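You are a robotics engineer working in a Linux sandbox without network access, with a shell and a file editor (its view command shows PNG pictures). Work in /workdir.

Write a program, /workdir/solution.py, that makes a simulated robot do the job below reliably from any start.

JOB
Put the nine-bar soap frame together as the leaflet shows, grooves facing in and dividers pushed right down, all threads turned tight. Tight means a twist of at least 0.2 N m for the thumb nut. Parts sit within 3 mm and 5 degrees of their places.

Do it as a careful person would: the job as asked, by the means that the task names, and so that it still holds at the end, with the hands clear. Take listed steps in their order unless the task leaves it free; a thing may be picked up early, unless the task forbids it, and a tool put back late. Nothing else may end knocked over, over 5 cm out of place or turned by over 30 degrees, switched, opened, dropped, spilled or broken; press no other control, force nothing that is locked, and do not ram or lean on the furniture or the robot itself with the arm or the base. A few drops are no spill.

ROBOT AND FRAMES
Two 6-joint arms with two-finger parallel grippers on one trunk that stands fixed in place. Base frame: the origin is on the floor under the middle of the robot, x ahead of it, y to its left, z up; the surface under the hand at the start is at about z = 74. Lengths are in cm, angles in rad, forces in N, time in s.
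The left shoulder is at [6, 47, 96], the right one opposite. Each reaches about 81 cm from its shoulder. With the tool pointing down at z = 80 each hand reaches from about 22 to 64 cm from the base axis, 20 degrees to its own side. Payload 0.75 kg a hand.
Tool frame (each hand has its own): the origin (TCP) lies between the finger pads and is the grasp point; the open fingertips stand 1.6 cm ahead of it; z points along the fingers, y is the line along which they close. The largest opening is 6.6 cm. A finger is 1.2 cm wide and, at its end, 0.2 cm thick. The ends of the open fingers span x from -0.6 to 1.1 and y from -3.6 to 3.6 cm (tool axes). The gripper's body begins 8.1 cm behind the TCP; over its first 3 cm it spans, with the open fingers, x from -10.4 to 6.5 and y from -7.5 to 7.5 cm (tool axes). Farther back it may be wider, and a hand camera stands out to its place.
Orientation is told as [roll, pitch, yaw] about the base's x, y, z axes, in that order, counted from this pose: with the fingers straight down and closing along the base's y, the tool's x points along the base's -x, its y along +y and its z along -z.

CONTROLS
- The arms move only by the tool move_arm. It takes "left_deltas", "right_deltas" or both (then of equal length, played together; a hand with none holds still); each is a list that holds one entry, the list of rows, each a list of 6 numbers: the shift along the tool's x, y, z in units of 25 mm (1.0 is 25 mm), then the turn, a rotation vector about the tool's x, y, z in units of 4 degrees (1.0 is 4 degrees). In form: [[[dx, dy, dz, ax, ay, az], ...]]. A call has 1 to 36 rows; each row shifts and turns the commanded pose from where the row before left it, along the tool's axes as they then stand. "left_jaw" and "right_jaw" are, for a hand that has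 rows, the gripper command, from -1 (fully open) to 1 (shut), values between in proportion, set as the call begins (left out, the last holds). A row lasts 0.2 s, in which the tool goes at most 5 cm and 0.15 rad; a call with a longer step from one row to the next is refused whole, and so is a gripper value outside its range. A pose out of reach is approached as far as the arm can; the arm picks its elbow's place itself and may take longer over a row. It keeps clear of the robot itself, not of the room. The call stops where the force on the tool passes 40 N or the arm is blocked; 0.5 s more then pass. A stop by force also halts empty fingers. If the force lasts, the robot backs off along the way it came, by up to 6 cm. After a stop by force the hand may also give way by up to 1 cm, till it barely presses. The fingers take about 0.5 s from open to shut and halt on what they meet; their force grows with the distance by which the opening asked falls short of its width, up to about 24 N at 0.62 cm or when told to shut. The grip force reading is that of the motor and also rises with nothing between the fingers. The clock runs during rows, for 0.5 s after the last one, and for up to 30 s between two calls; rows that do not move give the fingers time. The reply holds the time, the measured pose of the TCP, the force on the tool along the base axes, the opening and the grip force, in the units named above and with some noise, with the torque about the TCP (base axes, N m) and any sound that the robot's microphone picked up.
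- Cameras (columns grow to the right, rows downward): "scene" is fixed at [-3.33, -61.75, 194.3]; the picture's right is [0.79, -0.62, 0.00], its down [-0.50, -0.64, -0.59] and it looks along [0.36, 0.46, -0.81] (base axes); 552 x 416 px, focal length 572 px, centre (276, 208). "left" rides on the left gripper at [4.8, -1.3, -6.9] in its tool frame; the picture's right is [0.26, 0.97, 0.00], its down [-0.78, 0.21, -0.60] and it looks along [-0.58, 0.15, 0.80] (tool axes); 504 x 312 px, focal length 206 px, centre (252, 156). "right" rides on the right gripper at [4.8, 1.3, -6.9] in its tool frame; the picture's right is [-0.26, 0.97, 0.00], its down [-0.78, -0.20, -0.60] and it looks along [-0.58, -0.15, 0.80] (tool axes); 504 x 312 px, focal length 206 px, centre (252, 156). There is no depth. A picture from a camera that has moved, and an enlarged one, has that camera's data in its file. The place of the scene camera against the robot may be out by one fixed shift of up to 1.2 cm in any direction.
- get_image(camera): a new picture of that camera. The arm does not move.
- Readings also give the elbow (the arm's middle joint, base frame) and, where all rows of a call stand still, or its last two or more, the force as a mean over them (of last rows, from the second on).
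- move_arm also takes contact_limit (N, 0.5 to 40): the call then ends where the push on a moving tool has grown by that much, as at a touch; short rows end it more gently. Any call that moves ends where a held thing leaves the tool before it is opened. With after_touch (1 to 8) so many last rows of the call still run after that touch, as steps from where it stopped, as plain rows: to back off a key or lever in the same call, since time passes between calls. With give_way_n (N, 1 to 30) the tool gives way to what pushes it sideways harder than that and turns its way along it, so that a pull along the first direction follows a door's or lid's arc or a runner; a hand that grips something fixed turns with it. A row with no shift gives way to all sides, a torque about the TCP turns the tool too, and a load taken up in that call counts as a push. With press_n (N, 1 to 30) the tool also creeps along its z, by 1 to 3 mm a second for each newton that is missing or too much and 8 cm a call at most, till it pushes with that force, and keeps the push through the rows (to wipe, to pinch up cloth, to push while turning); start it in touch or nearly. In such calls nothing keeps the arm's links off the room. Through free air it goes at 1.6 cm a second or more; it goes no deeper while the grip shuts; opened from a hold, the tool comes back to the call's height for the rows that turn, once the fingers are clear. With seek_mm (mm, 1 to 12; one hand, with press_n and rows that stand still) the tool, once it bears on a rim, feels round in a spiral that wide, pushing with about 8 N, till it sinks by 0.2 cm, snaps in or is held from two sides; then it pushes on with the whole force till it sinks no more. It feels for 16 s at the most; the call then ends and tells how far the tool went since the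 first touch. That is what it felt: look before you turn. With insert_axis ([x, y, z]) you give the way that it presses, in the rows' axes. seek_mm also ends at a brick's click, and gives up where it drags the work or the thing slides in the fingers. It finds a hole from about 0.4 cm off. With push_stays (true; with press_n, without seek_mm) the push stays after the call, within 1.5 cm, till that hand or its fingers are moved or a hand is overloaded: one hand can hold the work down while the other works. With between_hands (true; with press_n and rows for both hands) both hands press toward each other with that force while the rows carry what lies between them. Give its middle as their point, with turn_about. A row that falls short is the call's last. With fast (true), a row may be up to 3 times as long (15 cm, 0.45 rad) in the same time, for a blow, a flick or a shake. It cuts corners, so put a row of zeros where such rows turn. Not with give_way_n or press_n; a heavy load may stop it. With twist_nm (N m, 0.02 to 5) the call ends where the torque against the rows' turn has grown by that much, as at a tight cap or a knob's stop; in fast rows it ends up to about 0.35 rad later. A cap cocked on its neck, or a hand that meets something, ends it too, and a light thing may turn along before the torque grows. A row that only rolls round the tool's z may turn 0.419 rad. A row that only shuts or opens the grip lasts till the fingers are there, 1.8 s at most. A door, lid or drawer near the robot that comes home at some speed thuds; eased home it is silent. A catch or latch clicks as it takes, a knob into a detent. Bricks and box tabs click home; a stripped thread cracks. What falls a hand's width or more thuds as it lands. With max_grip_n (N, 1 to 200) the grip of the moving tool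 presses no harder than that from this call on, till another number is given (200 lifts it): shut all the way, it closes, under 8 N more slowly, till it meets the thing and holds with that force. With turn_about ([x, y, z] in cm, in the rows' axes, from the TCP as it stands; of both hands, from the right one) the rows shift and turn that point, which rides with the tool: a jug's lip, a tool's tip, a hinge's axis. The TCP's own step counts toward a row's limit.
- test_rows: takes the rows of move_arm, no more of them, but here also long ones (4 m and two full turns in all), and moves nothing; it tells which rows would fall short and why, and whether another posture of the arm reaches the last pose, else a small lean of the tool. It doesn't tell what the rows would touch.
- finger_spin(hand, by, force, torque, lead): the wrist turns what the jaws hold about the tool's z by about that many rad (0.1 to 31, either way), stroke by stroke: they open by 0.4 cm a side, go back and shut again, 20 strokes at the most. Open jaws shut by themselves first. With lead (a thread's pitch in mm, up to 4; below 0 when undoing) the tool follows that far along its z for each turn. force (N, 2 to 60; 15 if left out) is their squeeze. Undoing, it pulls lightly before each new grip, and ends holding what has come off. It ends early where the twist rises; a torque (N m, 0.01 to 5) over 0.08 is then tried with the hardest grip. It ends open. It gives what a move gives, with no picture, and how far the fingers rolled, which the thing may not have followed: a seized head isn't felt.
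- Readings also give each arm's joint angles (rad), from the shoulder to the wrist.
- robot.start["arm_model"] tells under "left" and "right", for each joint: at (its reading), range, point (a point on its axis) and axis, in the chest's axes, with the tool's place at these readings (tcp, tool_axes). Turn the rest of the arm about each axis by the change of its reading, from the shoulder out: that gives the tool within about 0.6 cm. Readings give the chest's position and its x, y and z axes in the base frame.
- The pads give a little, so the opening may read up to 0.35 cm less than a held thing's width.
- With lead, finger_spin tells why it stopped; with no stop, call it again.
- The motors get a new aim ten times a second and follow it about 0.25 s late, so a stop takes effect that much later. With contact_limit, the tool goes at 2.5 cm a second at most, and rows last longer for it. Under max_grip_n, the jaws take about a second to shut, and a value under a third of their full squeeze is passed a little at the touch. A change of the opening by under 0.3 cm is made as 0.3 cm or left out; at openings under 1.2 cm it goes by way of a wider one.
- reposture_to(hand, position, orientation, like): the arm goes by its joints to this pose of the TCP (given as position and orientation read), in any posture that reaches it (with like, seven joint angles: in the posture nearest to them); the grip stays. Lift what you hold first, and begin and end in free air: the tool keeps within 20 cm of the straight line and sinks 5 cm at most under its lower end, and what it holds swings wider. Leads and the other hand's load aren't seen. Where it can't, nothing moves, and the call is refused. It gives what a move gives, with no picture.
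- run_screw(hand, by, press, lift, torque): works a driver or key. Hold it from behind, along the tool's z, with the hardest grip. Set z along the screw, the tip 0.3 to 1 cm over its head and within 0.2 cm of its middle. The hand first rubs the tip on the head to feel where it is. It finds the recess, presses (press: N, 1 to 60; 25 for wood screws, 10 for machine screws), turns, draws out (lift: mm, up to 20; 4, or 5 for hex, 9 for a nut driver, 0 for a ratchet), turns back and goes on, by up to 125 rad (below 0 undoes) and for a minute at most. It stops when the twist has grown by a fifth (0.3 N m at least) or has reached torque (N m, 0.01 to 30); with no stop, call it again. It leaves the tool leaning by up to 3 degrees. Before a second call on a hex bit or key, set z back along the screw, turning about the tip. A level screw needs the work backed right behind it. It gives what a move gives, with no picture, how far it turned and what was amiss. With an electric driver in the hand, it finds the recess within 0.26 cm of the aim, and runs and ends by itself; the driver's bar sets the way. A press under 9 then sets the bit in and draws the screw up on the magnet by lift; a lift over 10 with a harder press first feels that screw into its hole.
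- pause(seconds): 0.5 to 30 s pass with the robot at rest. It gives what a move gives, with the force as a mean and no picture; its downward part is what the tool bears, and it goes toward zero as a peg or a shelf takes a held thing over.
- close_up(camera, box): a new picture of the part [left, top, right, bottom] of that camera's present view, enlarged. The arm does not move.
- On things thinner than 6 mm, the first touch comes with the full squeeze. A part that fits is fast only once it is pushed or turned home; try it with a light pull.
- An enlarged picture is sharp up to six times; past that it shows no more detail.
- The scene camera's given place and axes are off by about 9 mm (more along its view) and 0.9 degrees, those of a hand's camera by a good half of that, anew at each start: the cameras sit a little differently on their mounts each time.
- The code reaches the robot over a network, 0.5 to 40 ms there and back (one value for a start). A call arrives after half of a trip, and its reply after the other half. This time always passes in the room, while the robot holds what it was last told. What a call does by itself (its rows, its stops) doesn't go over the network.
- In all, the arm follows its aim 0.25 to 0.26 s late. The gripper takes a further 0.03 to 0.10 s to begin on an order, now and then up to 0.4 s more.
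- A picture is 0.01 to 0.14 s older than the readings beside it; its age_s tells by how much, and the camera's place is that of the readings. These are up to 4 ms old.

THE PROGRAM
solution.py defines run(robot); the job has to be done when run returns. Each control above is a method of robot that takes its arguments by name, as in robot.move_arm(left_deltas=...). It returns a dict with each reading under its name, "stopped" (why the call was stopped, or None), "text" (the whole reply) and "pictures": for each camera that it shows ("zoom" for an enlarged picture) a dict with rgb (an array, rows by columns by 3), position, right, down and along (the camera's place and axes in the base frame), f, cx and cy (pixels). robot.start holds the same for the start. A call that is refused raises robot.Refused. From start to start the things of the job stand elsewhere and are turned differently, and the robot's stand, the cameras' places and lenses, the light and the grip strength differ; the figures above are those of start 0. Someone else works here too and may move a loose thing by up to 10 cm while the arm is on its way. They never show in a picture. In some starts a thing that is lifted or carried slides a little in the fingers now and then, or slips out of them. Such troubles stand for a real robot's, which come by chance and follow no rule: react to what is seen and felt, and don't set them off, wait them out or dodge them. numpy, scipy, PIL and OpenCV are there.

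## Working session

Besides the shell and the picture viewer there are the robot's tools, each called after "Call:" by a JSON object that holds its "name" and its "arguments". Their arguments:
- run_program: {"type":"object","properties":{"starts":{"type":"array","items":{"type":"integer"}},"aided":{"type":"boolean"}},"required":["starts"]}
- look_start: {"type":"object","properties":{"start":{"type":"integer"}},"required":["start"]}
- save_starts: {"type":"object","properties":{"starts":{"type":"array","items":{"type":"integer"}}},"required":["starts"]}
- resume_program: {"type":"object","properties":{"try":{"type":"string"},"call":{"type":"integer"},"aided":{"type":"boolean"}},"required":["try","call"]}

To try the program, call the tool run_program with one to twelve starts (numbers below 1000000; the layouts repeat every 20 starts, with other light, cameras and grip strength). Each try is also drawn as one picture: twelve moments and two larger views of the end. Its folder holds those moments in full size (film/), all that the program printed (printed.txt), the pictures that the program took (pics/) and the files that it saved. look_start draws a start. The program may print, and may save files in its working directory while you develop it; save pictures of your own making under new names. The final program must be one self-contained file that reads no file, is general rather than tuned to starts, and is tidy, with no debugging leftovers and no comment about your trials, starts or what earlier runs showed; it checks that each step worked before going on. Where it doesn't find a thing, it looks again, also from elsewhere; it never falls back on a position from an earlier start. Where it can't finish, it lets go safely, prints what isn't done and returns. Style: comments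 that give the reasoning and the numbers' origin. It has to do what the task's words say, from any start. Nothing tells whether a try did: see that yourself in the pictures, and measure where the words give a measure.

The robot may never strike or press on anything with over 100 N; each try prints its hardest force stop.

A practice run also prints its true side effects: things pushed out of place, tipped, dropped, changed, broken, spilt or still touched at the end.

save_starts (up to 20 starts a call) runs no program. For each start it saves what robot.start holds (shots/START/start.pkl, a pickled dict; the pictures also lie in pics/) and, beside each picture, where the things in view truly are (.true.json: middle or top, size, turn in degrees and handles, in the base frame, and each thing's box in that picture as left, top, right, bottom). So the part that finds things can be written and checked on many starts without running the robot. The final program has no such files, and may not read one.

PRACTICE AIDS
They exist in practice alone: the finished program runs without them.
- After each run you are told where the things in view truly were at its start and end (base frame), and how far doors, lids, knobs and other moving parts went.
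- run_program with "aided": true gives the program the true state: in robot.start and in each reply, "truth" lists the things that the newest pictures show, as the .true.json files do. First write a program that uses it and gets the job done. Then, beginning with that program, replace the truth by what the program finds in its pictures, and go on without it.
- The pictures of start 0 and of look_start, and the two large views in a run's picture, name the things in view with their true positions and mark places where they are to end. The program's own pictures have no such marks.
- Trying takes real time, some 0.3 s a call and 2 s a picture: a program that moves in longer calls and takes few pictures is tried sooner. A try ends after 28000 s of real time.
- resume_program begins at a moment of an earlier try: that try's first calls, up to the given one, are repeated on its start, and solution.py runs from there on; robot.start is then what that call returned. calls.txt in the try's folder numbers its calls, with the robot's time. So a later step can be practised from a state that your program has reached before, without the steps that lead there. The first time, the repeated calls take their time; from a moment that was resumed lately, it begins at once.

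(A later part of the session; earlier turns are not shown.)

```bash
cd /workdir && cat src/d_arm.py src/e_cell.py
```

```text
# ---------------------------------------------------------------------------------------------
# The arms: where a hand truly is, and how to bring it to a pose against the joints' friction
# ---------------------------------------------------------------------------------------------

JOINTS = [0, 1, 3, 4, 5, 6]                 # the third reading is a dummy
JOINT_AXES = np.array([Z, Y, Y, Z, Y, Z])   # with the arm stretched straight up
WIDEST = 6.6
DOWN = np.diag([-1.0, 1.0, -1.0])           # the tool's axes where the orientation reads zero
# How far each joint trails its aim while it moves, as read against commanded poses.
SLACK = np.array([2.5, 19.0, 6.0, 2.5, 3.5, 3.5]) * 1e-3
STILL = 0.25 * SLACK      # a joint that is to move less than this gets only a part of its lead
# With the elbow straighter than this, the friction holds the hand a centimetre off in height.
LEAST_ELBOW = 0.62
# Leaning back no farther than this, the elbow stays over the robot's own platform, clear of the furniture round it.
MOST_BACKWARD = 0.38
# The readings are off by degrees, mostly in the wrist; beyond fixed offsets little is left.
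JOINT_DOUBT = np.array([1.2, 1.2, 1.5, 2.5, 2.5, 2.5]) * DEG
HAND_DOUBT = doubt(0.05, 0.15)


def camera_pose(picture):
    axes = np.array([picture['right'], picture['down'], picture['along']]).T
    return pose(picture['position'], Rotation.from_matrix(axes).as_matrix())


class Linkage(Body):
    """The six joints from shoulder to TCP. What is unknown about them is an offset of each reading."""

    def __init__(self, model, parent):
        super().__init__('linkage', parent=parent)
        shoulder, elbow, wrist = (np.array(model['point'][k]) for k in (1, 3, 5))
        self.upper, self.fore, self.tip = norm(elbow - shoulder), norm(wrist - elbow), norm(model['tcp'] - wrist)
        self.bend = model['at'][3] - np.arccos((elbow - shoulder) @ (wrist - elbow) / self.upper / self.fore)
        elbow = self.upper * np.array([np.sin(self.bend), 0, np.cos(self.bend)])
        self.links = np.array([0 * Z, 0 * Z, elbow, self.fore * Z, 0 * Z, 0 * Z])
        # One arm is the other's mirror image: its rolling joints count the other way.
        self.signs = np.where(JOINT_AXES[:, 2] > 0, np.sign(model['axis'][0][2]), 1.0)
        self.limits = np.sort(np.array(model['range'])[JOINTS] * self.signs[:, None], axis=1)
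        self.read, self.offsets = np.zeros(6), np.zeros(6)

    def frames(self, q):
        frames = [np.eye(4)]
        for link, axis, angle in zip(self.links, JOINT_AXES, q):
            frames.append(frames[-1] @ pose(link, turn(axis * angle)))
        return frames[1:] + [frames[-1] @ pose(self.tip * Z)]

    def forward(self, q):
        return self.frames(q)[-1]

    def backward(self, T):
        """Joint angles for a pose, elbow up and wrist bent down; beyond reach, the elbow comes out straight."""
        wrist = T[:3, 3] - self.tip * T[:3, 2]
        elbow = np.arccos(np.clip((wrist @ wrist - self.upper ** 2 - self.fore ** 2) / (2 * self.upper * self.fore), -1, 1))
        swing = np.arctan2(wrist[1], wrist[0])
        lean = (np.arctan2(norm(wrist[:2]), wrist[2])
                - np.arctan2(self.fore * np.sin(elbow), self.upper + self.fore * np.cos(elbow)))
        R = turn(-Y * (lean + elbow)) @ turn(-Z * swing) @ T[:3, :3]
        return np.array([swing, lean - self.bend, elbow + self.bend, np.arctan2(R[1, 2], R[0, 2]),
                         np.arccos(np.clip(R[2, 2], -1, 1)), np.arctan2(R[2, 1], -R[2, 0])])

    def state(self):
        return self.offsets

    def restate(self, state, step):
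        self.offsets = state + step
        self.local = self.forward(self.read + self.offsets)

    def twists(self):
        *frames, T = self.frames(self.read + self.offsets)
        axes = np.array([F[:3, :3] @ axis for F, axis in zip(frames, JOINT_AXES)])
        shifts = np.cross(axes, T[:3, 3] - np.array([F[:3, 3] for F in frames]))
        return np.c_[shifts @ T[:3, :3], axes @ T[:3, :3]].T


class Arm:
    def __init__(self, name, start, belief):
        self.name, self.belief = name, belief
        model = start['arm_model'][name]
        chest = pose(start['chest position'], np.array(start['chest axes']).T)
        self.shoulder = chest @ pose(model['point'][1])
        self.mount = Body('mount', self.shoulder)
        self.side = np.sign(self.mount.at[1])
        self.linkage = Linkage(model, self.mount)
        self.tool = Body('tool', parent=self.linkage)
        self.hand = Body('hand', parent=self.tool)
        self.fingers = [Body(kind, parent=self.hand) for kind in ('finger+', 'finger-')]
        self.links = [Body('link', parent=self.mount) for _ in range(2)]
        self.bodies = [self.hand] + self.fingers + self.links
        self.turret = Body('turret', self.shoulder)
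        belief.reset(self.hand, HAND_DOUBT)
        self.take(start)
        self.aim = self.q
        self.camera_as_read = inverse(self.hand.T) @ camera_pose(start['pictures'][name])
        self.camera = Body('camera', self.camera_as_read, self.hand)
        self.calibration = {self.mount: doubt(0.2, 0.2), self.linkage: JOINT_DOUBT,
                            self.tool: doubt(0.15, 0.6), self.camera: doubt(0.35, 0.5)}
        self.held, self.grip, self.hold = None, None, 0.0     # what it holds, how, and at what opening
        self.goal, self.failures = None, []                   # the hand pose now worked at, and those that went wrong

    @property
    def q(self):
        return self.linkage.read

    def read_pose(self, reply):
        """The TCP as read, from the shoulder. Orientation and joint angles are each noisy, so both are used."""
        axes = Rotation.from_euler('xyz', reply[self.name + '_orientation']).as_matrix() @ DOWN
        T = inverse(self.shoulder) @ pose(reply[self.name + '_position'], axes)
        by_joints = self.linkage.forward(np.array(reply[self.name + '_joint angles'])[JOINTS] * self.linkage.signs)
        return T @ pose(rotation=turn(0.4 * step_between(T, by_joints)[3:]))

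    def take(self, reply):
        self.width, self.torque = reply[self.name + '_grip_width'], np.array(reply[self.name + '_ft_torque'])
        self.move_to(self.read_pose(reply))

    def take_picture(self, picture):
        """A picture's camera pose is free of noise, which makes it the better reading."""
        self.move_to(inverse(self.shoulder) @ camera_pose(picture) @ inverse(self.camera_as_read))

    def move_to(self, T):
        """The part of the hand's error that no offset explains fades as the arm travels."""
        q = self.linkage.backward(T)
        kept = np.exp(-norm(q - self.q) / 0.8)
        self.belief.loosen(self.hand, HAND_DOUBT * np.sqrt(1 - kept ** 2), kept)
        self.hand.local = step_pose(kept * step_between(np.eye(4), self.hand.local))
        self.stand(q, self.width)

    def stand(self, q, width):
        """Sets the models of hand, links and fingers to these readings."""
        self.linkage.read, self.width = q, width
        self.linkage.restate(self.linkage.offsets, 0.0)
        frames = self.linkage.frames(q + self.linkage.offsets)
        self.links[0].local, self.links[1].local = frames[1] @ pose(rotation=turn(Y * self.linkage.bend)), frames[2]
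        for finger, side in zip(self.fingers, (1, -1)):
            finger.local = pose(side * width / 2 * Y)

    def pose_at(self, q):
        return self.mount.T @ self.linkage.forward(q + self.linkage.offsets) @ self.tool.local @ self.hand.local

    def joints_for(self, T):
        """The readings at which the hand truly has this pose."""
        flange = inverse(self.mount.T) @ T @ inverse(self.tool.local @ self.hand.local)
        return self.linkage.backward(flange) - self.linkage.offsets

    def margin(self, q):
        """How far (rad) the nearest limit is; the wrist has to stay bent so that it doesn't flip."""
        low, high = self.linkage.limits.T
        return min(np.min(q - low) - 0.05, np.min(high - q) - 0.05, q[1] + MOST_BACKWARD, q[2] - LEAST_ELBOW,
                   q[4] - 0.2, 2.0 - abs(q[3]))

    def within_reach(self, T):
        """The pose, drawn level toward the shoulder if the arm would be too straight there."""
        links = self.linkage
        longest = abs(links.upper + links.fore * np.exp(1j * (LEAST_ELBOW + 0.03 + links.offsets[2] - links.bend)))
        wrist = T[:3, 3] - links.tip * T[:3, 2] - self.mount.at
        beyond = norm(wrist[:2]) - np.sqrt(max(longest ** 2 - wrist[2] ** 2, 1.0))
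        return shifted(T, -max(beyond, 0) * unit(wrist * (1, 1, 0)))

    def gap_at(self, q, obstacles, width=None, table=True, loaded=True):
        """The least distance from the arm, and from what it holds, to obstacles if it stood at q."""
        with posed([(self, q, self.width if width is None else width)]):
            movers = [self.hand] + self.fingers + ([self.held] if self.held and loaded else [])
            obstacles = [body for body in obstacles if body not in movers + self.links]
            least = gap(self.links, [body for body in obstacles if body is not self.turret], table)
            return gap(movers, obstacles, table, least)

    def path_to(self, T, pace):
        start = self.hand.T
        shift, turning = T[:3, 3] - start[:3, 3], step_between(start, T)[3:]
        count = int(max(norm(shift) / pace, norm(turning) / 0.07)) + 1
        return [self.joints_for(pose(start[:3, 3] + share * shift, start[:3, :3] @ turn(share * turning)))
                for share in eased(count)]

    def aims_along(self, path):
        """Aims that lead each moving joint by its slack.

        The first only takes the slack up. The last gives it back, as a joint left under tension creeps on.
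        """
        aims, at = [], self.q
        lead = np.zeros(6)
        for q in path:
            way = np.clip((q - at) / STILL, -1, 1)
            lead = lead + way * SLACK - np.abs(way) * lead
            aims += [q + lead] if aims else [at + lead, q + lead]
            at = q
        return aims + [aims[-1], at]

    def rows_to(self, aims, fast):
        """The rows of move_arm, each with the aim that it ends at; steps over a row's limits are split."""
        rows, last = [], self.aim
        for aim in aims:
            step = step_between(self.linkage.forward(last), self.linkage.forward(aim))
            n = int(max(norm(step[:3]) / 4.5, norm(step[3:]) / (0.4 if fast else 0.135))) + 1
            between = np.linspace(last, aim, n + 1)
            for a, b in zip(between, between[1:]):
                step = step_between(self.linkage.forward(a), self.linkage.forward(b))
                rows.append(((step / np.repeat((2.5, 4 * DEG), 3)).tolist(), b))
            last = aim
        return rows


# ---------------------------------------------------------------------------------------------
# The robot at its table: moving and looking
# ---------------------------------------------------------------------------------------------

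PARKED = np.array([-0.25, -0.25, 1.85, 0.0, 1.54, 0.0])    # hand down, 30 cm out and 25 cm over the table
CLEARANCES = (2.2, 1.2)     # wanted and least: on its way the hand strays from its path by up to a centimetre
FITTING = 0.55      # of the marks of a thing that is there, 0.75 to 0.95 lie on an edge; by chance, under 0.4


class Trouble(Exception):
    """A step didn't work out; the text says what was seen or felt."""


class Lost(Trouble):
    def __init__(self, part):
        super().__init__(f'a {part.kind} is not where it was')
        self.part = part


def sight(azimuth, dip):
    return np.array([np.cos(azimuth) * np.cos(dip), np.sin(azimuth) * np.cos(dip), -np.sin(dip)])


def eased(count):
    """Shares of a way that start and end slowly, so that nothing swings."""
    return (1 - np.cos(np.linspace(0, np.pi, count + 1)[1:])) / 2


class Cell:
    def __init__(self, robot):
        self.robot, self.belief = robot, Belief()
        self.arms = [Arm(name, robot.start, self.belief) for name in ('left', 'right')]
        self.scene_camera = Body('camera', camera_pose(robot.start['pictures']['scene']))
        self.calibration = {self.scene_camera: doubt((0.8, 0.8, 1.2), 0.8)} | self.arms[0].calibration | self.arms[1].calibration
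        self.distrust(1.0)
        self.cameras = {arm.camera: arm.name for arm in self.arms} | {self.scene_camera: 'scene'}
        self.lenses = {camera: View(robot.start['pictures'][name], camera) for camera, name in self.cameras.items()}
        self.things, self.backdrop = [], []
        # Furniture may stand on either side of the robot's platform, so the arms stay out of there.
        self.keep_off = [Body('room', flat(20.0, 0, TABLE_Z))]
        self.trunk = [Body('platform')] + [arm.turret for arm in self.arms]

    def distrust(self, share):
        """Adds this share of the first doubt about the arms' readings and the cameras' places."""
        for body, doubts in self.calibration.items():
            self.belief.loosen(body, share * doubts)

    def other(self, arm):
        return self.arms[arm is self.arms[0]]

    @property
    def scene(self):
        return self.things + self.arms[0].bodies + self.arms[1].bodies + self.trunk + self.backdrop

    @property
    def obstacles(self):
        return [body for body in self.scene if body not in self.backdrop] + self.keep_off

    def call(self, control, **arguments):
        try:
            reply = getattr(self.robot, control)(**arguments)
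        except self.robot.Refused as refusal:
            raise Trouble(f'the robot refused a call: {refusal}') from refusal
        if 'left_joint angles' in reply:
            for arm in self.arms:
                arm.take(reply)
        return reply

    def play(self, aims, widths=(), rest=1, fast=False):
        """Runs one or both arms through their aims. Gives the reason if the robot stopped on the way."""
        rows = {arm: arm.rows_to(own, fast) for arm, own in aims.items()}
        count = max(map(len, rows.values())) + rest
        for arm, own in rows.items():
            own += [([0.0] * 6, own[-1][1] if own else arm.aim)] * (count - len(own))
        for first in range(0, count, 36):
            arguments = {arm.name + '_deltas': [[row for row, _ in own[first:first + 36]]] for arm, own in rows.items()}
            for arm, width in dict(widths).items():
                arguments[arm.name + '_jaw'] = float(np.clip(1 - 2 * width / WIDEST, -1, 1))
            stopped = self.call('move_arm', **arguments, fast=fast)['stopped']
            for arm, own in rows.items():
                arm.aim = arm.q if stopped else own[first:first + 36][-1][1]
            if stopped:
                return stopped
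        return None

    def follow(self, paths, widths=(), fast=False):
        """Leads arms along paths of joint angles through free air."""
        stopped = self.play({arm: arm.aims_along(path) for arm, path in paths.items()}, widths, 0, fast)
        if stopped:
            raise Trouble(f'the arm was stopped: {stopped}')
        for arm in paths:
            # The robot's own aim can't be read. Where the arm comes to rest tells what it must be.
            arm.aim = arm.aim + 0.6 * (arm.q - arm.aim)

    def line(self, arm, T, pace=1.5, widths=()):
        """Moves the hand straight to a pose, by pace cm a row."""
        self.follow({arm: arm.path_to(T, pace)}, widths)

    def settle(self, arm, T, within=0.1):
        """Corrects till the hand is at a pose, to so many cm sideways; height and turn matter less."""
        for _ in range(6):
            miss = step_between(shifted(np.eye(4), arm.hand.at), pose(T[:3, 3], T[:3, :3] @ arm.hand.T[:3, :3].T))
            if norm(miss[:2]) < within and abs(miss[2]) < 2.2 * within and norm(miss[3:]) < 0.1 * within:
                break
            self.follow({arm: [arm.joints_for(T)]})
        if norm(miss[:2]) > 0.5 or abs(miss[2]) > 1.0:
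            raise Trouble(f'the {arm.name} hand stays {norm(miss[:3]):.1f} cm short of {np.round(T[:3, 3])}')

    def jaws(self, arm, width):
        self.play({arm: []}, {arm: width}, rest=4)

    def route(self, arm, T, height):
        """Joint angles along a way up to a height, across and down to a pose; None if the arm can't follow it.

        The hand turns about the vertical, so that a held thing stays level, the way round that its wrist allows.
        """
        start = arm.hand.T
        change = Rotation.from_matrix(T[:3, :3] @ start[:3, :3].T).as_quat()
        short = wrap(2 * np.arctan2(change[2], change[3]))
        tilt = turn_of(turn(-Z * short) @ T[:3, :3] @ start[:3, :3].T)
        a, d = start[:3, 3], T[:3, 3]
        b, c = (np.r_[p[:2], max(p[2], height)] for p in (a, d))
        for yaw in (short, short - np.copysign(2 * np.pi, short)):
            legs = np.array([norm(b - a) / 2.0, max(norm(c - b) / 3.0, np.hypot(yaw, norm(tilt)) / 0.09), norm(d - c) / 2.0])
            knots = np.r_[0, np.cumsum(legs + 1e-6)]
            path = []
            for along in eased(int(knots[-1]) + 2) * knots[-1]:
                share = np.interp(along, knots, (0, 0, 1, 1))
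                place = [np.interp(along, knots, column) for column in np.array([a, b, c, d]).T]
                axes = turn(Z * yaw * share) @ turn(tilt * share) @ start[:3, :3]
                path.append(arm.joints_for(arm.within_reach(pose(place, axes))))
            smooth = np.abs(np.diff([arm.q] + path, axis=0)).max() < 0.6
            if smooth and min(map(arm.margin, path)) > min(arm.margin(arm.q), 0) - 0.03:
                return path
        return None

    def is_clear(self, arm, path, ends, clearance):
        """Whether the arm and its load keep a clearance all along a path, or less only above its tight ends.

        Each test tells how far nothing can be hit, and the next one is made there.
        """
        path = np.array([arm.q] + path)
        poses = [arm.pose_at(q) for q in path]
        shifts = np.diff([T[:3, 3] for T in poses], axis=0)
        # Nothing that the hand carries lies more than 15 cm from the TCP.
        swings = 15.0 * np.array([norm(step_between(A, B)[3:]) for A, B in zip(poses, poses[1:])])
        way, across = (np.r_[0, np.cumsum(norm(shifts * axes, axis=1) + swings + 1e-6)] for axes in (1, (1, 1, 0)))
        along = 0.5
        while along < way[-1]:
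            done = np.interp(along, way, across)
            needed = min(clearance, *(np.minimum(ends, 0.8) - 0.25 + 0.4 * np.array([done, across[-1] - done])))
            spare = arm.gap_at(np.array([np.interp(along, way, joint) for joint in path.T]), self.obstacles) - needed
            if spare < 0:
                return False
            along += spare + 0.6
        return True

    def clear_way(self, arm, T, clearances=CLEARANCES):
        """The lowest way to a pose that keeps the arm and its load clear; None if there is none."""
        ends = arm.gap_at(arm.q, self.obstacles), arm.gap_at(arm.joints_for(T), self.obstacles)
        lowest = min(arm.hand.at[2], T[2, 3])
        heights = [lowest] + [h for h in TABLE_Z + np.array([12, 15, 18, 21, 25, 31]) if h > lowest]
        for clearance, height in itertools.product(clearances, heights) if ends[1] > 0 else ():
            path = self.route(arm, T, height)
            if path and self.is_clear(arm, path, ends, clearance):
                return path
        return None

    def travel(self, arm, T, widths=()):
        """Takes the hand to a pose. The other arm makes room if it has to; failing that, both draw back first."""
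        other = self.other(arm)
        path = self.clear_way(arm, T, CLEARANCES[:1])
        if not path or not other.held and min(arm.gap_at(q, other.bodies, table=False) for q in path[::-3]) < 3.0:
            if not other.held:
                self.park(other)
            path = self.clear_way(arm, T)
        for parked in (arm, other):
            if not path and self.park(parked):
                path = self.clear_way(arm, T)
        if not path:
            raise Trouble(f'the {arm.name} arm has no clear way to {np.round(T[:3, 3])}')
        self.follow({arm: path}, widths)

    def park(self, arm):
        """Draws an arm back and up on its own side, with the wrist in the middle of its range. Gives whether it moved."""
        q = PARKED * (arm.side, 1, 1, 1, 1, 1)
        T = shifted(arm.hand.T, arm.pose_at(q)[:3, 3] - arm.hand.at) if arm.held else arm.pose_at(q)
        if norm(step_between(arm.hand.T, T) * (1, 1, 1, 10, 10, 10)) < 3.0:
            return False
        path = self.clear_way(arm, T)
        # Where the wrist can't follow a straight way, the hand backs out a little and goes on by the joints.
        for out in () if path else (12.0 * Z, -8.0 * arm.hand.T[:3, 2], 8.0 * arm.side * Y, 0 * Z):
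            way = arm.path_to(arm.within_reach(shifted(arm.hand.T, out)), 2.0)
            way += list(way[-1] + np.outer(eased(int(np.abs(q - way[-1]).max() / 0.07) + 2), q - way[-1]))
            if not path and self.is_clear(arm, way, (arm.gap_at(arm.q, self.obstacles), 5.0), CLEARANCES[1]):
                path = way
        if path:
            self.follow({arm: path})
        return bool(path)

    def picture(self, camera, points=None):
        """A picture, enlarged to the points if any are given; None where they are out of view."""
        name = self.cameras[camera]
        if points is None:
            picture = self.call('get_image', camera=name)['pictures'][name]
        else:
            lens = self.lenses[camera]
            in_camera = apply(inverse(camera.T), points)
            pixels = lens.pixels(in_camera[in_camera[:, 2] > 2.0])
            if not lens.inside(pixels).any():
                return None
            pixels = pixels[lens.inside(pixels, -20)]
            low, high = np.maximum(pixels.min(0) - 5, 0), np.minimum(pixels.max(0) + 5, lens.size)
            half = lens.size * np.clip(np.max((high - low) / lens.size), 1 / 6, 1) / 2
            middle = np.clip((low + high) / 2, half, lens.size - half)
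            picture = self.call('close_up', camera=name, box=np.r_[middle - half, middle + half].tolist())['pictures']['zoom']
        for arm in self.arms:
            if arm.camera is camera:
                arm.take_picture(picture)
        return View(picture, camera, self.stance())

    def stance(self):
        return [(arm, arm.q, arm.width) for arm in self.arms]

    def with_load(self, body, but=()):
        """A body and the things that sit in it."""
        return [body] + [thing for thing in self.things if thing.parent is body and thing not in but]

    def fit(self, views, subjects=()):
        """Fits everything to some pictures. Gives the support of each subject that is in view.

        What doesn't fit is left out of the update, so that it can't drag the rest along.
        """
        bodies = self.things + [finger for arm in self.arms for finger in arm.fingers if any(
            view.camera is arm.camera and view.stance[self.arms.index(arm)][2] > 6.4 for view in views)]
        before = self.belief.saved()
        marked = self.belief.update(views, bodies, self.scene)
        groups = {body: self.with_load(body, subjects) for body in bodies}
        supports = {body: support(marked, group) for body, group in groups.items()}
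        misfits = [body for body, own in supports.items() if own.count and own.share < FITTING]
        if any(body in subjects or supports[body].count > 30 for body in misfits):
            self.belief.restore(before)
            strays = [thing for body in misfits for thing in groups[body]]
            self.belief.update(views, [body for body in bodies if body not in strays], self.scene)
        return {body: supports[body] for body in subjects if supports[body].count >= 12}

    def vantage(self, arm, target, distance, sights, keep_off=()):
        """The handiest pose that has the target between the open fingertips, seen along one of the sights."""
        eye = arm.camera.local[:3, 3]
        line = unit(np.array([0.6, 0, 1.6]) - eye)
        poses = []
        for rank, sight in enumerate(sights):
            nearest = Rotation.align_vectors([sight], [line])[0].as_matrix()
            for roll in np.arange(0, 360, 20) * DEG:
                axes = turn(sight * roll) @ nearest
                T = pose(target - distance * sight - axes @ eye, axes)
                q = arm.joints_for(T)
                if arm.margin(q) > 0.05:
                    poses.append((0.15 * rank + 2 * (1 + axes[2, 2]) + 0.1 * np.abs(q - arm.q).max(), q, T))
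        for _, q, T in sorted(poses, key=lambda entry: entry[0])[:40]:
            if arm.gap_at(q, self.obstacles + list(keep_off), WIDEST) > 2.5:
                return T
        return None
```

```bash
cd /workdir && cat src/f_find.py
```

```text
# ---------------------------------------------------------------------------------------------
# Finding things: their colour tells where to try, their edges decide
# ---------------------------------------------------------------------------------------------

STOCK = {'base': 1, 'long rack': 1, 'short rack': 1, 'side': 2, 'end': 2, 'long divider': 2, 'cross divider': 2,
         'bar': 2, 'nut': 4}
FIXTURES = ('base', 'short rack', 'long rack')
WALLS = ('side', 'end')
PLATES = (*WALLS, 'long divider', 'cross divider')
# The racks' slots, across the rack, with what they are made for.
SLOTS = {'long rack': (('long divider', -2.0), ('long divider', 1.6), ('side', 5.6), ('side', 10.0)),
         'short rack': (('cross divider', -2.0), ('cross divider', 1.6), ('end', 5.6), ('end', 10.0))}
RACK_BOARD = 0.8
HALF_TURN = flat(0, 0, 0, np.pi)
ARMS_REACH = np.array([(15.0, -75.0), (80.0, 75.0)])    # the part of the table worth searching
SURE = 0.7      # a rack that is fitted rightly has about 0.8 of its marks on an edge; one slot off, up to 0.55
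CELL, BLOCK = 0.4, (140, 140, 32)     # a fallen part is looked for within 28 cm, and up to 13 cm over the table
# Half turns that leave a part's outline as it is, but not its grooves, slots and chamfers.
FLIPS = {'side': (0 * X, X, Y, Z), 'end': (0 * X, X, Y, Z), 'long divider': (0 * X, X), 'cross divider': (0 * X, X), 'bar': (0 * X,)}
KIT_RADIUS = 35.0       # parts lie within 25 cm of the middle of a rack or the base, and may be shifted by 10


def rolled(kind, roll):
    """The pose of a thing that is rolled about its length and has its middle at the origin."""
    return pose(rotation=turn(X * roll)) @ pose(-SHAPES[kind].middle)


def middle_height(kind, roll):
    return -apply(rolled(kind, roll), SHAPES[kind].points)[:, 2].min()


class Finder(Cell):
    def __init__(self, robot):
        super().__init__(robot)
        self.front = None

    def all_of(self, *kinds):
        return [body for body in self.things if body.kind in kinds]

    @property
    def base(self):
        return self.all_of('base')[0]

    def add(self, body, doubts, frame=None):
        self.things.append(body)
        self.belief.reset(body, doubts, frame)

    def drop(self, body):
        for thing in self.things:
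            if thing.parent is body:
                thing.hand_to(body.parent)
        self.things.remove(body)
        self.belief.forget(body)

    def chart(self, view):
        """For every second pixel: where it meets the known scene, what that is, and its look against the table's."""
        pixels = np.stack(np.meshgrid(*(np.arange(4.0, n - 4, 2) for n in view.size)), -1)
        depth, tint, _ = view.cast(pixels.reshape(-1, 2), self.scene)
        points = apply(view.camera.T, view.rays(pixels) * depth.reshape(*pixels.shape[:2], 1))
        tint = tint.reshape(pixels.shape[:2])
        looks = sample(view.looks(1.5), pixels)
        searched = np.all((points[..., :2] > ARMS_REACH[0]) & (points[..., :2] < ARMS_REACH[1]), axis=-1) & (tint < FINGER)
        woody = searched & (norm((looks - LOOKS[TABLE]) / LOOK_SPREAD, axis=-1) < 2.2)
        if woody.sum() > 200:
            looks += LOOKS[TABLE] - np.median(looks[woody], axis=0)
        return points, np.where(searched, tint, HIDDEN), looks

    def colour_of(self, view, kind):
        """The chart's points, which of them have the colour of a kind of thing, and which have it unexplained."""
        points, tint, looks = self.chart(view)
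        own = SHAPES[kind].solids[0].tint
        misfit = [np.min([norm((looks - LOOKS[t] - shade * UPRIGHT_SHADE) / LOOK_SPREAD, axis=-1)
                          for shade in (0, 0.5, 1)], axis=0) for t in range(BLACK + 1)]
        coloured = (misfit[own] < 3.0) & (misfit[own] < np.minimum(misfit[TABLE], misfit[RACK]))
        if own == BLACK:
            coloured = looks[..., 0] < LOOKS[BLACK, 0] + 0.25
        return points, coloured, coloured & (tint != HIDDEN) & (misfit[own] < np.choose(np.minimum(tint, BLACK), misfit))

    def spots(self, view, kind, height, level=None):
        """Where the middle of a thing could be, going by pixels of its colour that nothing known explains."""
        points, coloured, mask = self.colour_of(view, kind)
        # A patch much broader than the thing is something else, such as the floor.
        eye = view.camera.at
        broad = 0.5 * view.f * norm(SHAPES[kind].size[1:]) / norm(points - eye, axis=-1)
        inward = cv2.distanceTransform(coloured.astype(np.uint8), cv2.DIST_L2, 3)
        apart = cv2.distanceTransform((inward < broad).astype(np.uint8), cv2.DIST_L2, 3)
        mask &= apart > 1.5 * broad
        if kind == 'base':
            mask &= inward > 0.05 * broad
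        if not self.missing(*FIXTURES):
            mask &= np.min([norm(points - body.at, axis=-1) for body in self.all_of(*FIXTURES)], axis=0) < KIT_RADIUS
        points = points[mask]
        rise = height + (0 if level is None else level - points[:, 2:])
        return points + (eye - points) * rise / (eye[2] - points[:, 2:])

    def guesses(self, view, spots, members, period):
        """The best few (score, pose) of a group of things, tried at each spot in every direction."""
        carrier = Body('carrier')
        bodies = [Body(kind, T, carrier) for kind, T in members]
        length = max(body.shape.size[0] for body in bodies)
        found = []
        cells = np.floor(spots / (*[min(2 * length, 12.0)] * 2, 1.5))
        for cell in np.unique(cells, axis=0):
            near = spots[(cells == cell).all(1)]
            if len(near) < 4:
                continue
            middle = np.median(near, axis=0)
            pixel = norm(middle - view.camera.at) / view.f
            pitch = max(1.5 * pixel, length / 40)
            near = near[np.unique(np.round(near[:, :2] / pitch), axis=0, return_index=True)[1]]
            turns = np.arange(-15 * DEG, 15 * DEG, 2 * pitch / length)
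            for yaw in np.arange(0, period - 0.01, 30 * DEG):
                carrier.local = flat(*middle, yaw)
                steps = np.zeros((len(near), len(turns), 6))
                steps[..., :3], steps[..., 5] = apply(inverse(carrier.T), near)[:, None], turns
                steps = steps.reshape(-1, 6)
                merits, count = step_merits(view, bodies, self.scene + bodies, carrier, steps, pitch / pixel)
                # Few marks fit anywhere by chance, so each score is thinned by some that count as misses.
                found += distinct([(merits[k] / (count + 8), carrier.local @ step_pose(steps[k]))
                                   for k in np.argsort(-merits)[:40]], 0.3, length)[:2]
        return found

    def tally(self, views, bodies):
        """For each picture, how many marks of the bodies fit and how many there are."""
        rows = np.zeros((len(views), 2))
        for row, view in zip(rows, views):
            with posed(view.stance):
                marks = Marks(view, bodies, self.scene)
                if marks.count:
                    marks.search(3 * marks.errors() + 2)
                    row[:] = marks.hits().sum(), marks.count
        return rows.T

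    def merits(self, views, bodies, mover, steps, blur):
        """For each step of a mover that carries the bodies, how well they fit the pictures, blurred by so many cm."""
        merits, count = np.zeros(len(steps)), 15
        for view in views:
            with posed(view.stance):
                pixels = np.clip(blur * view.f / norm(mover.at - view.camera.at), 1.5, 8.0)
                own, n = step_merits(view, bodies, self.scene + [b for b in bodies if b not in self.things], mover, steps, pixels)
            merits, count = merits + own, count + n
        return merits / count

    def fit_all(self, views, subjects=()):
        for view in views:
            self.fit([view], subjects)

    def take_in(self, views, bodies, least=0.6, fewest=50):
        """Fits bodies to pictures one by one, and keeps only what fits well: the cameras may still be degrees off.

        A picture that doesn't fit is tried again when others have narrowed things down. Gives how many did fit.
        """
        waiting = list(views)
        for _ in range(2):
            count = len(waiting)
            for view in list(waiting):
                before = self.belief.saved()
                own = support(self.belief.update([view], bodies, self.scene), bodies)
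                if self.verbose and fewest: print('      ', self.cameras[view.camera], np.array(own))
                if own.count >= fewest and own.share > least and own.weakest > least - 0.2:
                    waiting.remove(view)
                else:
                    self.belief.restore(before)
            if len(waiting) == count:
                break
        return len(views) - len(waiting)

    def try_out(self, views, group, doubts, frame=None):
        """Fits new bodies to the pictures and takes them out again. Gives their share of fitting marks, and the state."""
        before = self.belief.saved()
        for body, own in zip(group, doubts):
            self.add(body, own, frame)
        taken = self.take_in(views, group) if group[0].kind in FIXTURES else self.take_in(views, group, 0.4, 0)
        hits, count = self.tally(views, group)
        share = hits.sum() / (count.sum() + 10)
        others = [body for body in self.things if body not in group]
        # A real thing shows in two pictures, and rests on something without sinking into it.
        if min(taken, np.sum((hits > 0.5 * count) & (hits >= 6))) < min(len(views), 2) or abs(gap(group, others, True, 1.0)) > 0.5:
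            share = 0.0
        if self.verbose: print('   ', group[0].kind, hits, count, round(share, 2), group[0].middle, group[0].T[:3, 2], yaw_of(group[0].T) / DEG)
        state = self.belief.saved()
        for body in group[::-1]:
            self.things.remove(body)
            self.belief.forget(body)
        self.belief.restore(before)
        return share, group, state

    def adopt(self, group, state):
        for body in group:
            self.add(body, doubt(1, 1))
        self.belief.restore(state)

    def find_fixture(self, views, kind):
        """Looks for the base, or for a rack with the plates in it; the cameras may still be degrees off."""
        plates = [(plate, flat(0, y, RACK_BOARD) @ HALF_TURN) for plate, y in SLOTS.get(kind, ())]
        key, centre = (plates[0][0], apply(plates[0][1], SHAPES[plates[0][0]].middle)) if plates else (kind, 1.9 * Z)
        members = [(name, pose(-centre) @ T) for name, T in [(kind, np.eye(4))] + plates]
        doubts = [doubt((2.5, 2.5, 0.01), (0.02, 0.02, 5.0))] + [doubt((0.15, 0.05, 0.02), (1.0, 0.05, 0.3))] * len(plates)
        best = (FITTING, [], None)
        for view in views:
            with posed(view.stance):
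                spots = self.spots(view, key, centre[2], TABLE_Z)
                guesses = self.guesses(view, spots, members, 2 * np.pi if plates else np.pi)
            for _, T in distinct(guesses, 0.3, 0)[:2]:
                fixture = Body(kind, T @ members[0][1])
                group = [fixture] + [Body(name, U, fixture) for name, U in plates]
                if best[0] < SURE:
                    best = max(best, self.try_out(self.best_views(views, fixture, view), group, doubts), key=cost_of)
            if best[0] > SURE:
                break
        if best[1]:
            self.adopt(*best[1:])

    def refind(self, views, fixture):
        """Looks for the base or a rack, with all that sits in it, as far round its last place as it may have been pushed."""
        group, start, before = self.with_load(fixture), fixture.T, self.belief.saved()
        steps = grid((11.0, 0.6), (11.0, 0.6), 0, 0, 0, (36 * DEG, 3 * DEG))
        merits = self.merits(views, group, fixture, steps, 0.35)
        trials = [(FITTING, before)]
        for _, T in distinct([(merits[k], start @ step_pose(steps[k])) for k in np.argsort(-merits)[:300]], 0, 0)[:4]:
            self.belief.restore(before)
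            fixture.put(T)
            self.belief.reset(fixture, doubt((0.7, 0.7, 0.01), (0.02, 0.02, 3.0)))
            self.fit_all(views, [fixture])
            hits, count = self.tally(views, group)
            trials.append((hits.sum() / (count.sum() + 10), self.belief.saved()))
        self.note('refind', fixture.kind, [round(trial[0], 2) for trial in trials])
        self.belief.restore(max(trials, key=lambda trial: trial[0])[1])

    def best_views(self, views, body, first=None):
        """The few pictures that show most of a body."""
        self.things.append(body)
        count = self.tally(views, [body])[1] + [1000 * (view is first) for view in views]
        self.things.remove(body)
        return [views[k] for k in np.argsort(-count)[:4] if count[k] >= 6]

    def how_it_lies(self, views, kind, middle):
        """Tries the ways that a part can lie about a level frame at its middle; the plainest that fits well is taken."""
        if kind == 'nut':
            ways = [(yaw, roll) for roll, count in ((180, 1), (40, 4), (90, 4)) for yaw in np.arange(count) * 90]
        else:
            ways = [(0, roll) for roll in ((30, -30, 90, 60, -60) if kind == 'bar' else (90, -90, 45, -45, 180))]
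        trials = []
        for yaw, roll in [(0, 0), (0, 0)] + ways:
            tilts = (12 if kind == 'bar' else 20, 20 if kind == 'nut' else 4) if trials else (1.0, 0.3)
            body = Body(kind, middle @ flat(0, 0, 0, yaw * DEG) @ rolled(kind, roll * DEG))
            share, *found = self.try_out(views, [body], [doubt(0.7, (*tilts, 3))], body.T @ pose(body.shape.middle, turn(-X * roll * DEG)))
            trials.append((share - 0.07 * bool(trials), *found))
            if share > 0.78:
                break
        return max(trials, key=lambda trial: trial[0])

    def polish(self, views, body, carrier):
        """Slides a guess along its length and along the first picture's line of sight, to where all pictures agree."""
        length = body.shape.size[0]
        with posed(views[0].stance):
            ray = unit(apply(inverse(carrier.T), views[0].camera.at))
        for slide in (0.45 * length, 0.08 * length):
            steps = grid((slide, 0.5), (0.3, 0.3), (1.2, 0.4), 0, 0, (0.5 / length, 0.5 / length))
            steps[:, :3] = steps[:, :3] * (1, 1, 0) + steps[:, 2:3] * ray
            merits = self.merits(views, [body], carrier, steps, 0.25)
            carrier.local = carrier.local @ step_pose(steps[merits.argmax()])
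        return merits.max()

    def find_parts(self, views, kind):
        """Looks for the missing parts of one kind, however they lie. Each has to fit in two pictures or more."""
        guesses, polished = [], []
        length = SHAPES[kind].size[0]
        for view, roll in itertools.product(views, (0, 90 * DEG) if kind in PLATES else (0,)):
            with posed(view.stance):
                spots = self.spots(view, kind, middle_height(kind, roll))
                found = self.guesses(view, spots, [(kind, rolled(kind, roll))], 0.1 if kind == 'nut' else np.pi)
            guesses += [(score, T, view, roll) for score, T in found]
        for _, T, view, roll in distinct(guesses, 0.3, length)[:12]:
            carrier = Body('carrier', T)
            body = Body(kind, rolled(kind, roll), carrier)
            showing = self.best_views(views, body, view)
            if len(showing) > 1:
                polished.append((self.polish(showing, body, carrier), carrier.T, showing))
        doubtful = []
        for score, T, showing in distinct(polished, 0.33, length)[:STOCK[kind] + 3]:
            if self.verbose: print('  guess', kind, round(score, 2), T[:3, 3])
            if self.missing(kind) and gap([Body(kind, T @ rolled(kind, 0))], self.all_of(kind), enough=0.0) > -0.3:
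                share, group, state = self.how_it_lies(showing, kind, T)
                if share > 0.78:
                    self.adopt(group, state)
                elif share > 0.5:
                    doubtful.append((share, group[0], showing))
        # Those that fit less well count only when nothing better turns up.
        for _, body, showing in sorted(doubtful, key=lambda entry: -entry[0]):
            if self.missing(kind) and gap([body], self.all_of(kind), enough=0.0) > -0.3:
                self.add(body, doubt(0.2, (4.0, 2.0, 1.0)))
                self.fit_all(showing)

    def hull(self, views, kind, low):
        """For a block of cells over the table, -1 to 1: how well the pictures agree that a part of this kind is there."""
        cells = low + CELL * np.moveaxis(np.indices(BLOCK), 0, -1).reshape(-1, 3)
        votes, count = np.zeros(len(cells)), 1.0
        for view in in_turn(views):
            points, coloured, unexplained = self.colour_of(view, kind)
            # The chart has every second pixel, from the fifth on.
            pixels = np.round(view.project(cells) / 2 - 2).astype(int)
            shown = np.all((pixels >= 0) & (pixels < coloured.shape[::-1]), axis=1)
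            x, y = (pixels * shown[:, None]).T
            shown &= norm(cells - view.camera.at, axis=1) < norm(points - view.camera.at, axis=-1)[y, x] + CELL
            vote = cv2.dilate(np.where(unexplained, 1.0, np.where(coloured, 0.3, -1.0)), np.ones((2, 2)))
            votes, count = votes + shown * vote[y, x], count + shown
        return (votes / count).reshape(BLOCK)

    def find_fallen(self, views, kind, near):
        """Looks for a plate or a bar at any slant: its model is fitted into its colour's hull, and then to the edges."""
        shape, rng = SHAPES[kind], np.random.default_rng(0)
        low = np.r_[near[:2] - CELL * np.array(BLOCK[:2]) / 2, TABLE_Z + 0.15]
        hull = np.pad(self.hull(views, kind, low), 1, constant_values=-1)
        points = grid((0.47, 0.094), (0.3, 0.6), (0.42, 0.28), 0, 0, 0)[:, :3] * shape.size

        def fill(middles, axes):
            cells = (middles[:, None] + points @ axes.as_matrix().transpose(0, 2, 1) - low) / CELL + 1
            return map_coordinates(hull, np.moveaxis(cells, -1, 0), order=1, mode='nearest').mean(1)

        likely = np.argwhere(hull > 0.6 * max(hull.max(), 0.1))
        if not len(likely):
            return
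        # Many poses at random; then the better ones are shaken, less and less, and keep what fills the hull better.
        middles = low + CELL * (rng.choice(likely, 60000) - 1)
        axes = Rotation.from_euler('ZYX', np.c_[rng.uniform(0, np.pi, (60000, 2)), rng.normal(0, 0.25, 60000)][:, (0, 2, 1)])
        for count, shake in zip((1500, 500, 200, 100, 50, 50), 1.2 * 0.65 ** np.arange(6)):
            scores = fill(middles, axes)
            best = np.argsort(-scores)[:count]
            middles, axes, scores = middles[best], axes[best], scores[best]
            for _ in range(12):
                steps = shake * rng.normal(size=(count, 6)) * (1.5, 0.5, 0.5, 0.4, 1.2 / shape.size[0], 1.2 / shape.size[0])
                moved, turned = middles + axes.apply(steps[:, :3]), axes * Rotation.from_rotvec(steps[:, 3:])
                better = (new := fill(moved, turned)) > scores
                middles[better], axes[better], scores[better] = moved[better], turned[better], new[better]
        trials = []
        for score, T in distinct([(score, pose(middle, R)) for score, middle, R in zip(scores, middles, axes.as_matrix())], 0.1, 0)[:2]:
            if self.verbose: print('  hull', kind, round(score, 2), show(T))
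            for flip in FLIPS[kind]:
                body = Body(kind, T @ pose(rotation=turn(np.pi * flip)) @ rolled(kind, 0))
                trials.append(self.try_out(self.best_views(views, body), [body], [doubt((0.7, 0.3, 0.3), (10, 2.5, 2.5))], T))
        return max(trials, key=cost_of, default=None)

    def find_front(self, views):
        """The x of the table's front edge before the base: the line with wood behind it and dark before it."""
        base, = self.all_of('base')
        xs, slants, ys = np.arange(12.0, base.at[0] - 8, 0.25), np.arange(-8, 9) * DEG, np.arange(-30.0, 31)
        x, slant, y = np.meshgrid(xs, slants, ys, indexing='ij')
        line = np.stack([x + slant * y, y + base.at[1], TABLE_Z + 0 * x], -1).reshape(-1, len(ys), 3)
        votes = np.zeros(len(line))
        for view in views:
            with posed(view.stance):
                pixels = [view.project(line + X * side) for side in (0.6, -0.6)]
            behind, before = (look_of(sample(view.rgb, own)) for own in pixels)
            woody = norm(((behind - LOOKS[TABLE]) / LOOK_SPREAD), axis=-1) < 3
            votes += np.sum(np.clip(behind[..., 0] - before[..., 0], 0, 0.5) * woody * view.inside(pixels[0]) * view.inside(pixels[1]), axis=1)
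        self.front = x.reshape(len(line), -1)[votes.argmax(), 0]
        if self.verbose: print('front', self.front, votes.max(), slant.reshape(len(line), -1)[votes.argmax(), 0] / DEG)

    def missing(self, *kinds):
        return [kind for kind in kinds or STOCK if len(self.all_of(kind)) < STOCK[kind]]

    def take_stock(self, views):
        """Finds what is missing in these pictures."""
        for kind in self.missing(*FIXTURES):
            self.find_fixture(views, kind)
            if self.things:
                # These pictures have partly been used already, and must not count twice.
                self.distrust(0.2)
                self.take_in(views, self.things)
        for kind in self.missing(*PLATES, 'bar', 'nut'):
            self.find_parts(views, kind)


def distinct(guesses, least, length):
    """The (score, pose, ...) entries over a score, best first, without those that lie on a better one."""
    kept, extent = [], np.array([max(length / 3, 1.5), 1.5, 3.0])
    for guess in sorted(guesses, key=lambda guess: -guess[0]):
        if guess[0] > least and all(norm((guess[1][:3, 3] - other[1][:3, 3]) @ other[1][:3, :3] / extent) > 1 for other in kept):
            kept.append(guess)
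    return kept
```

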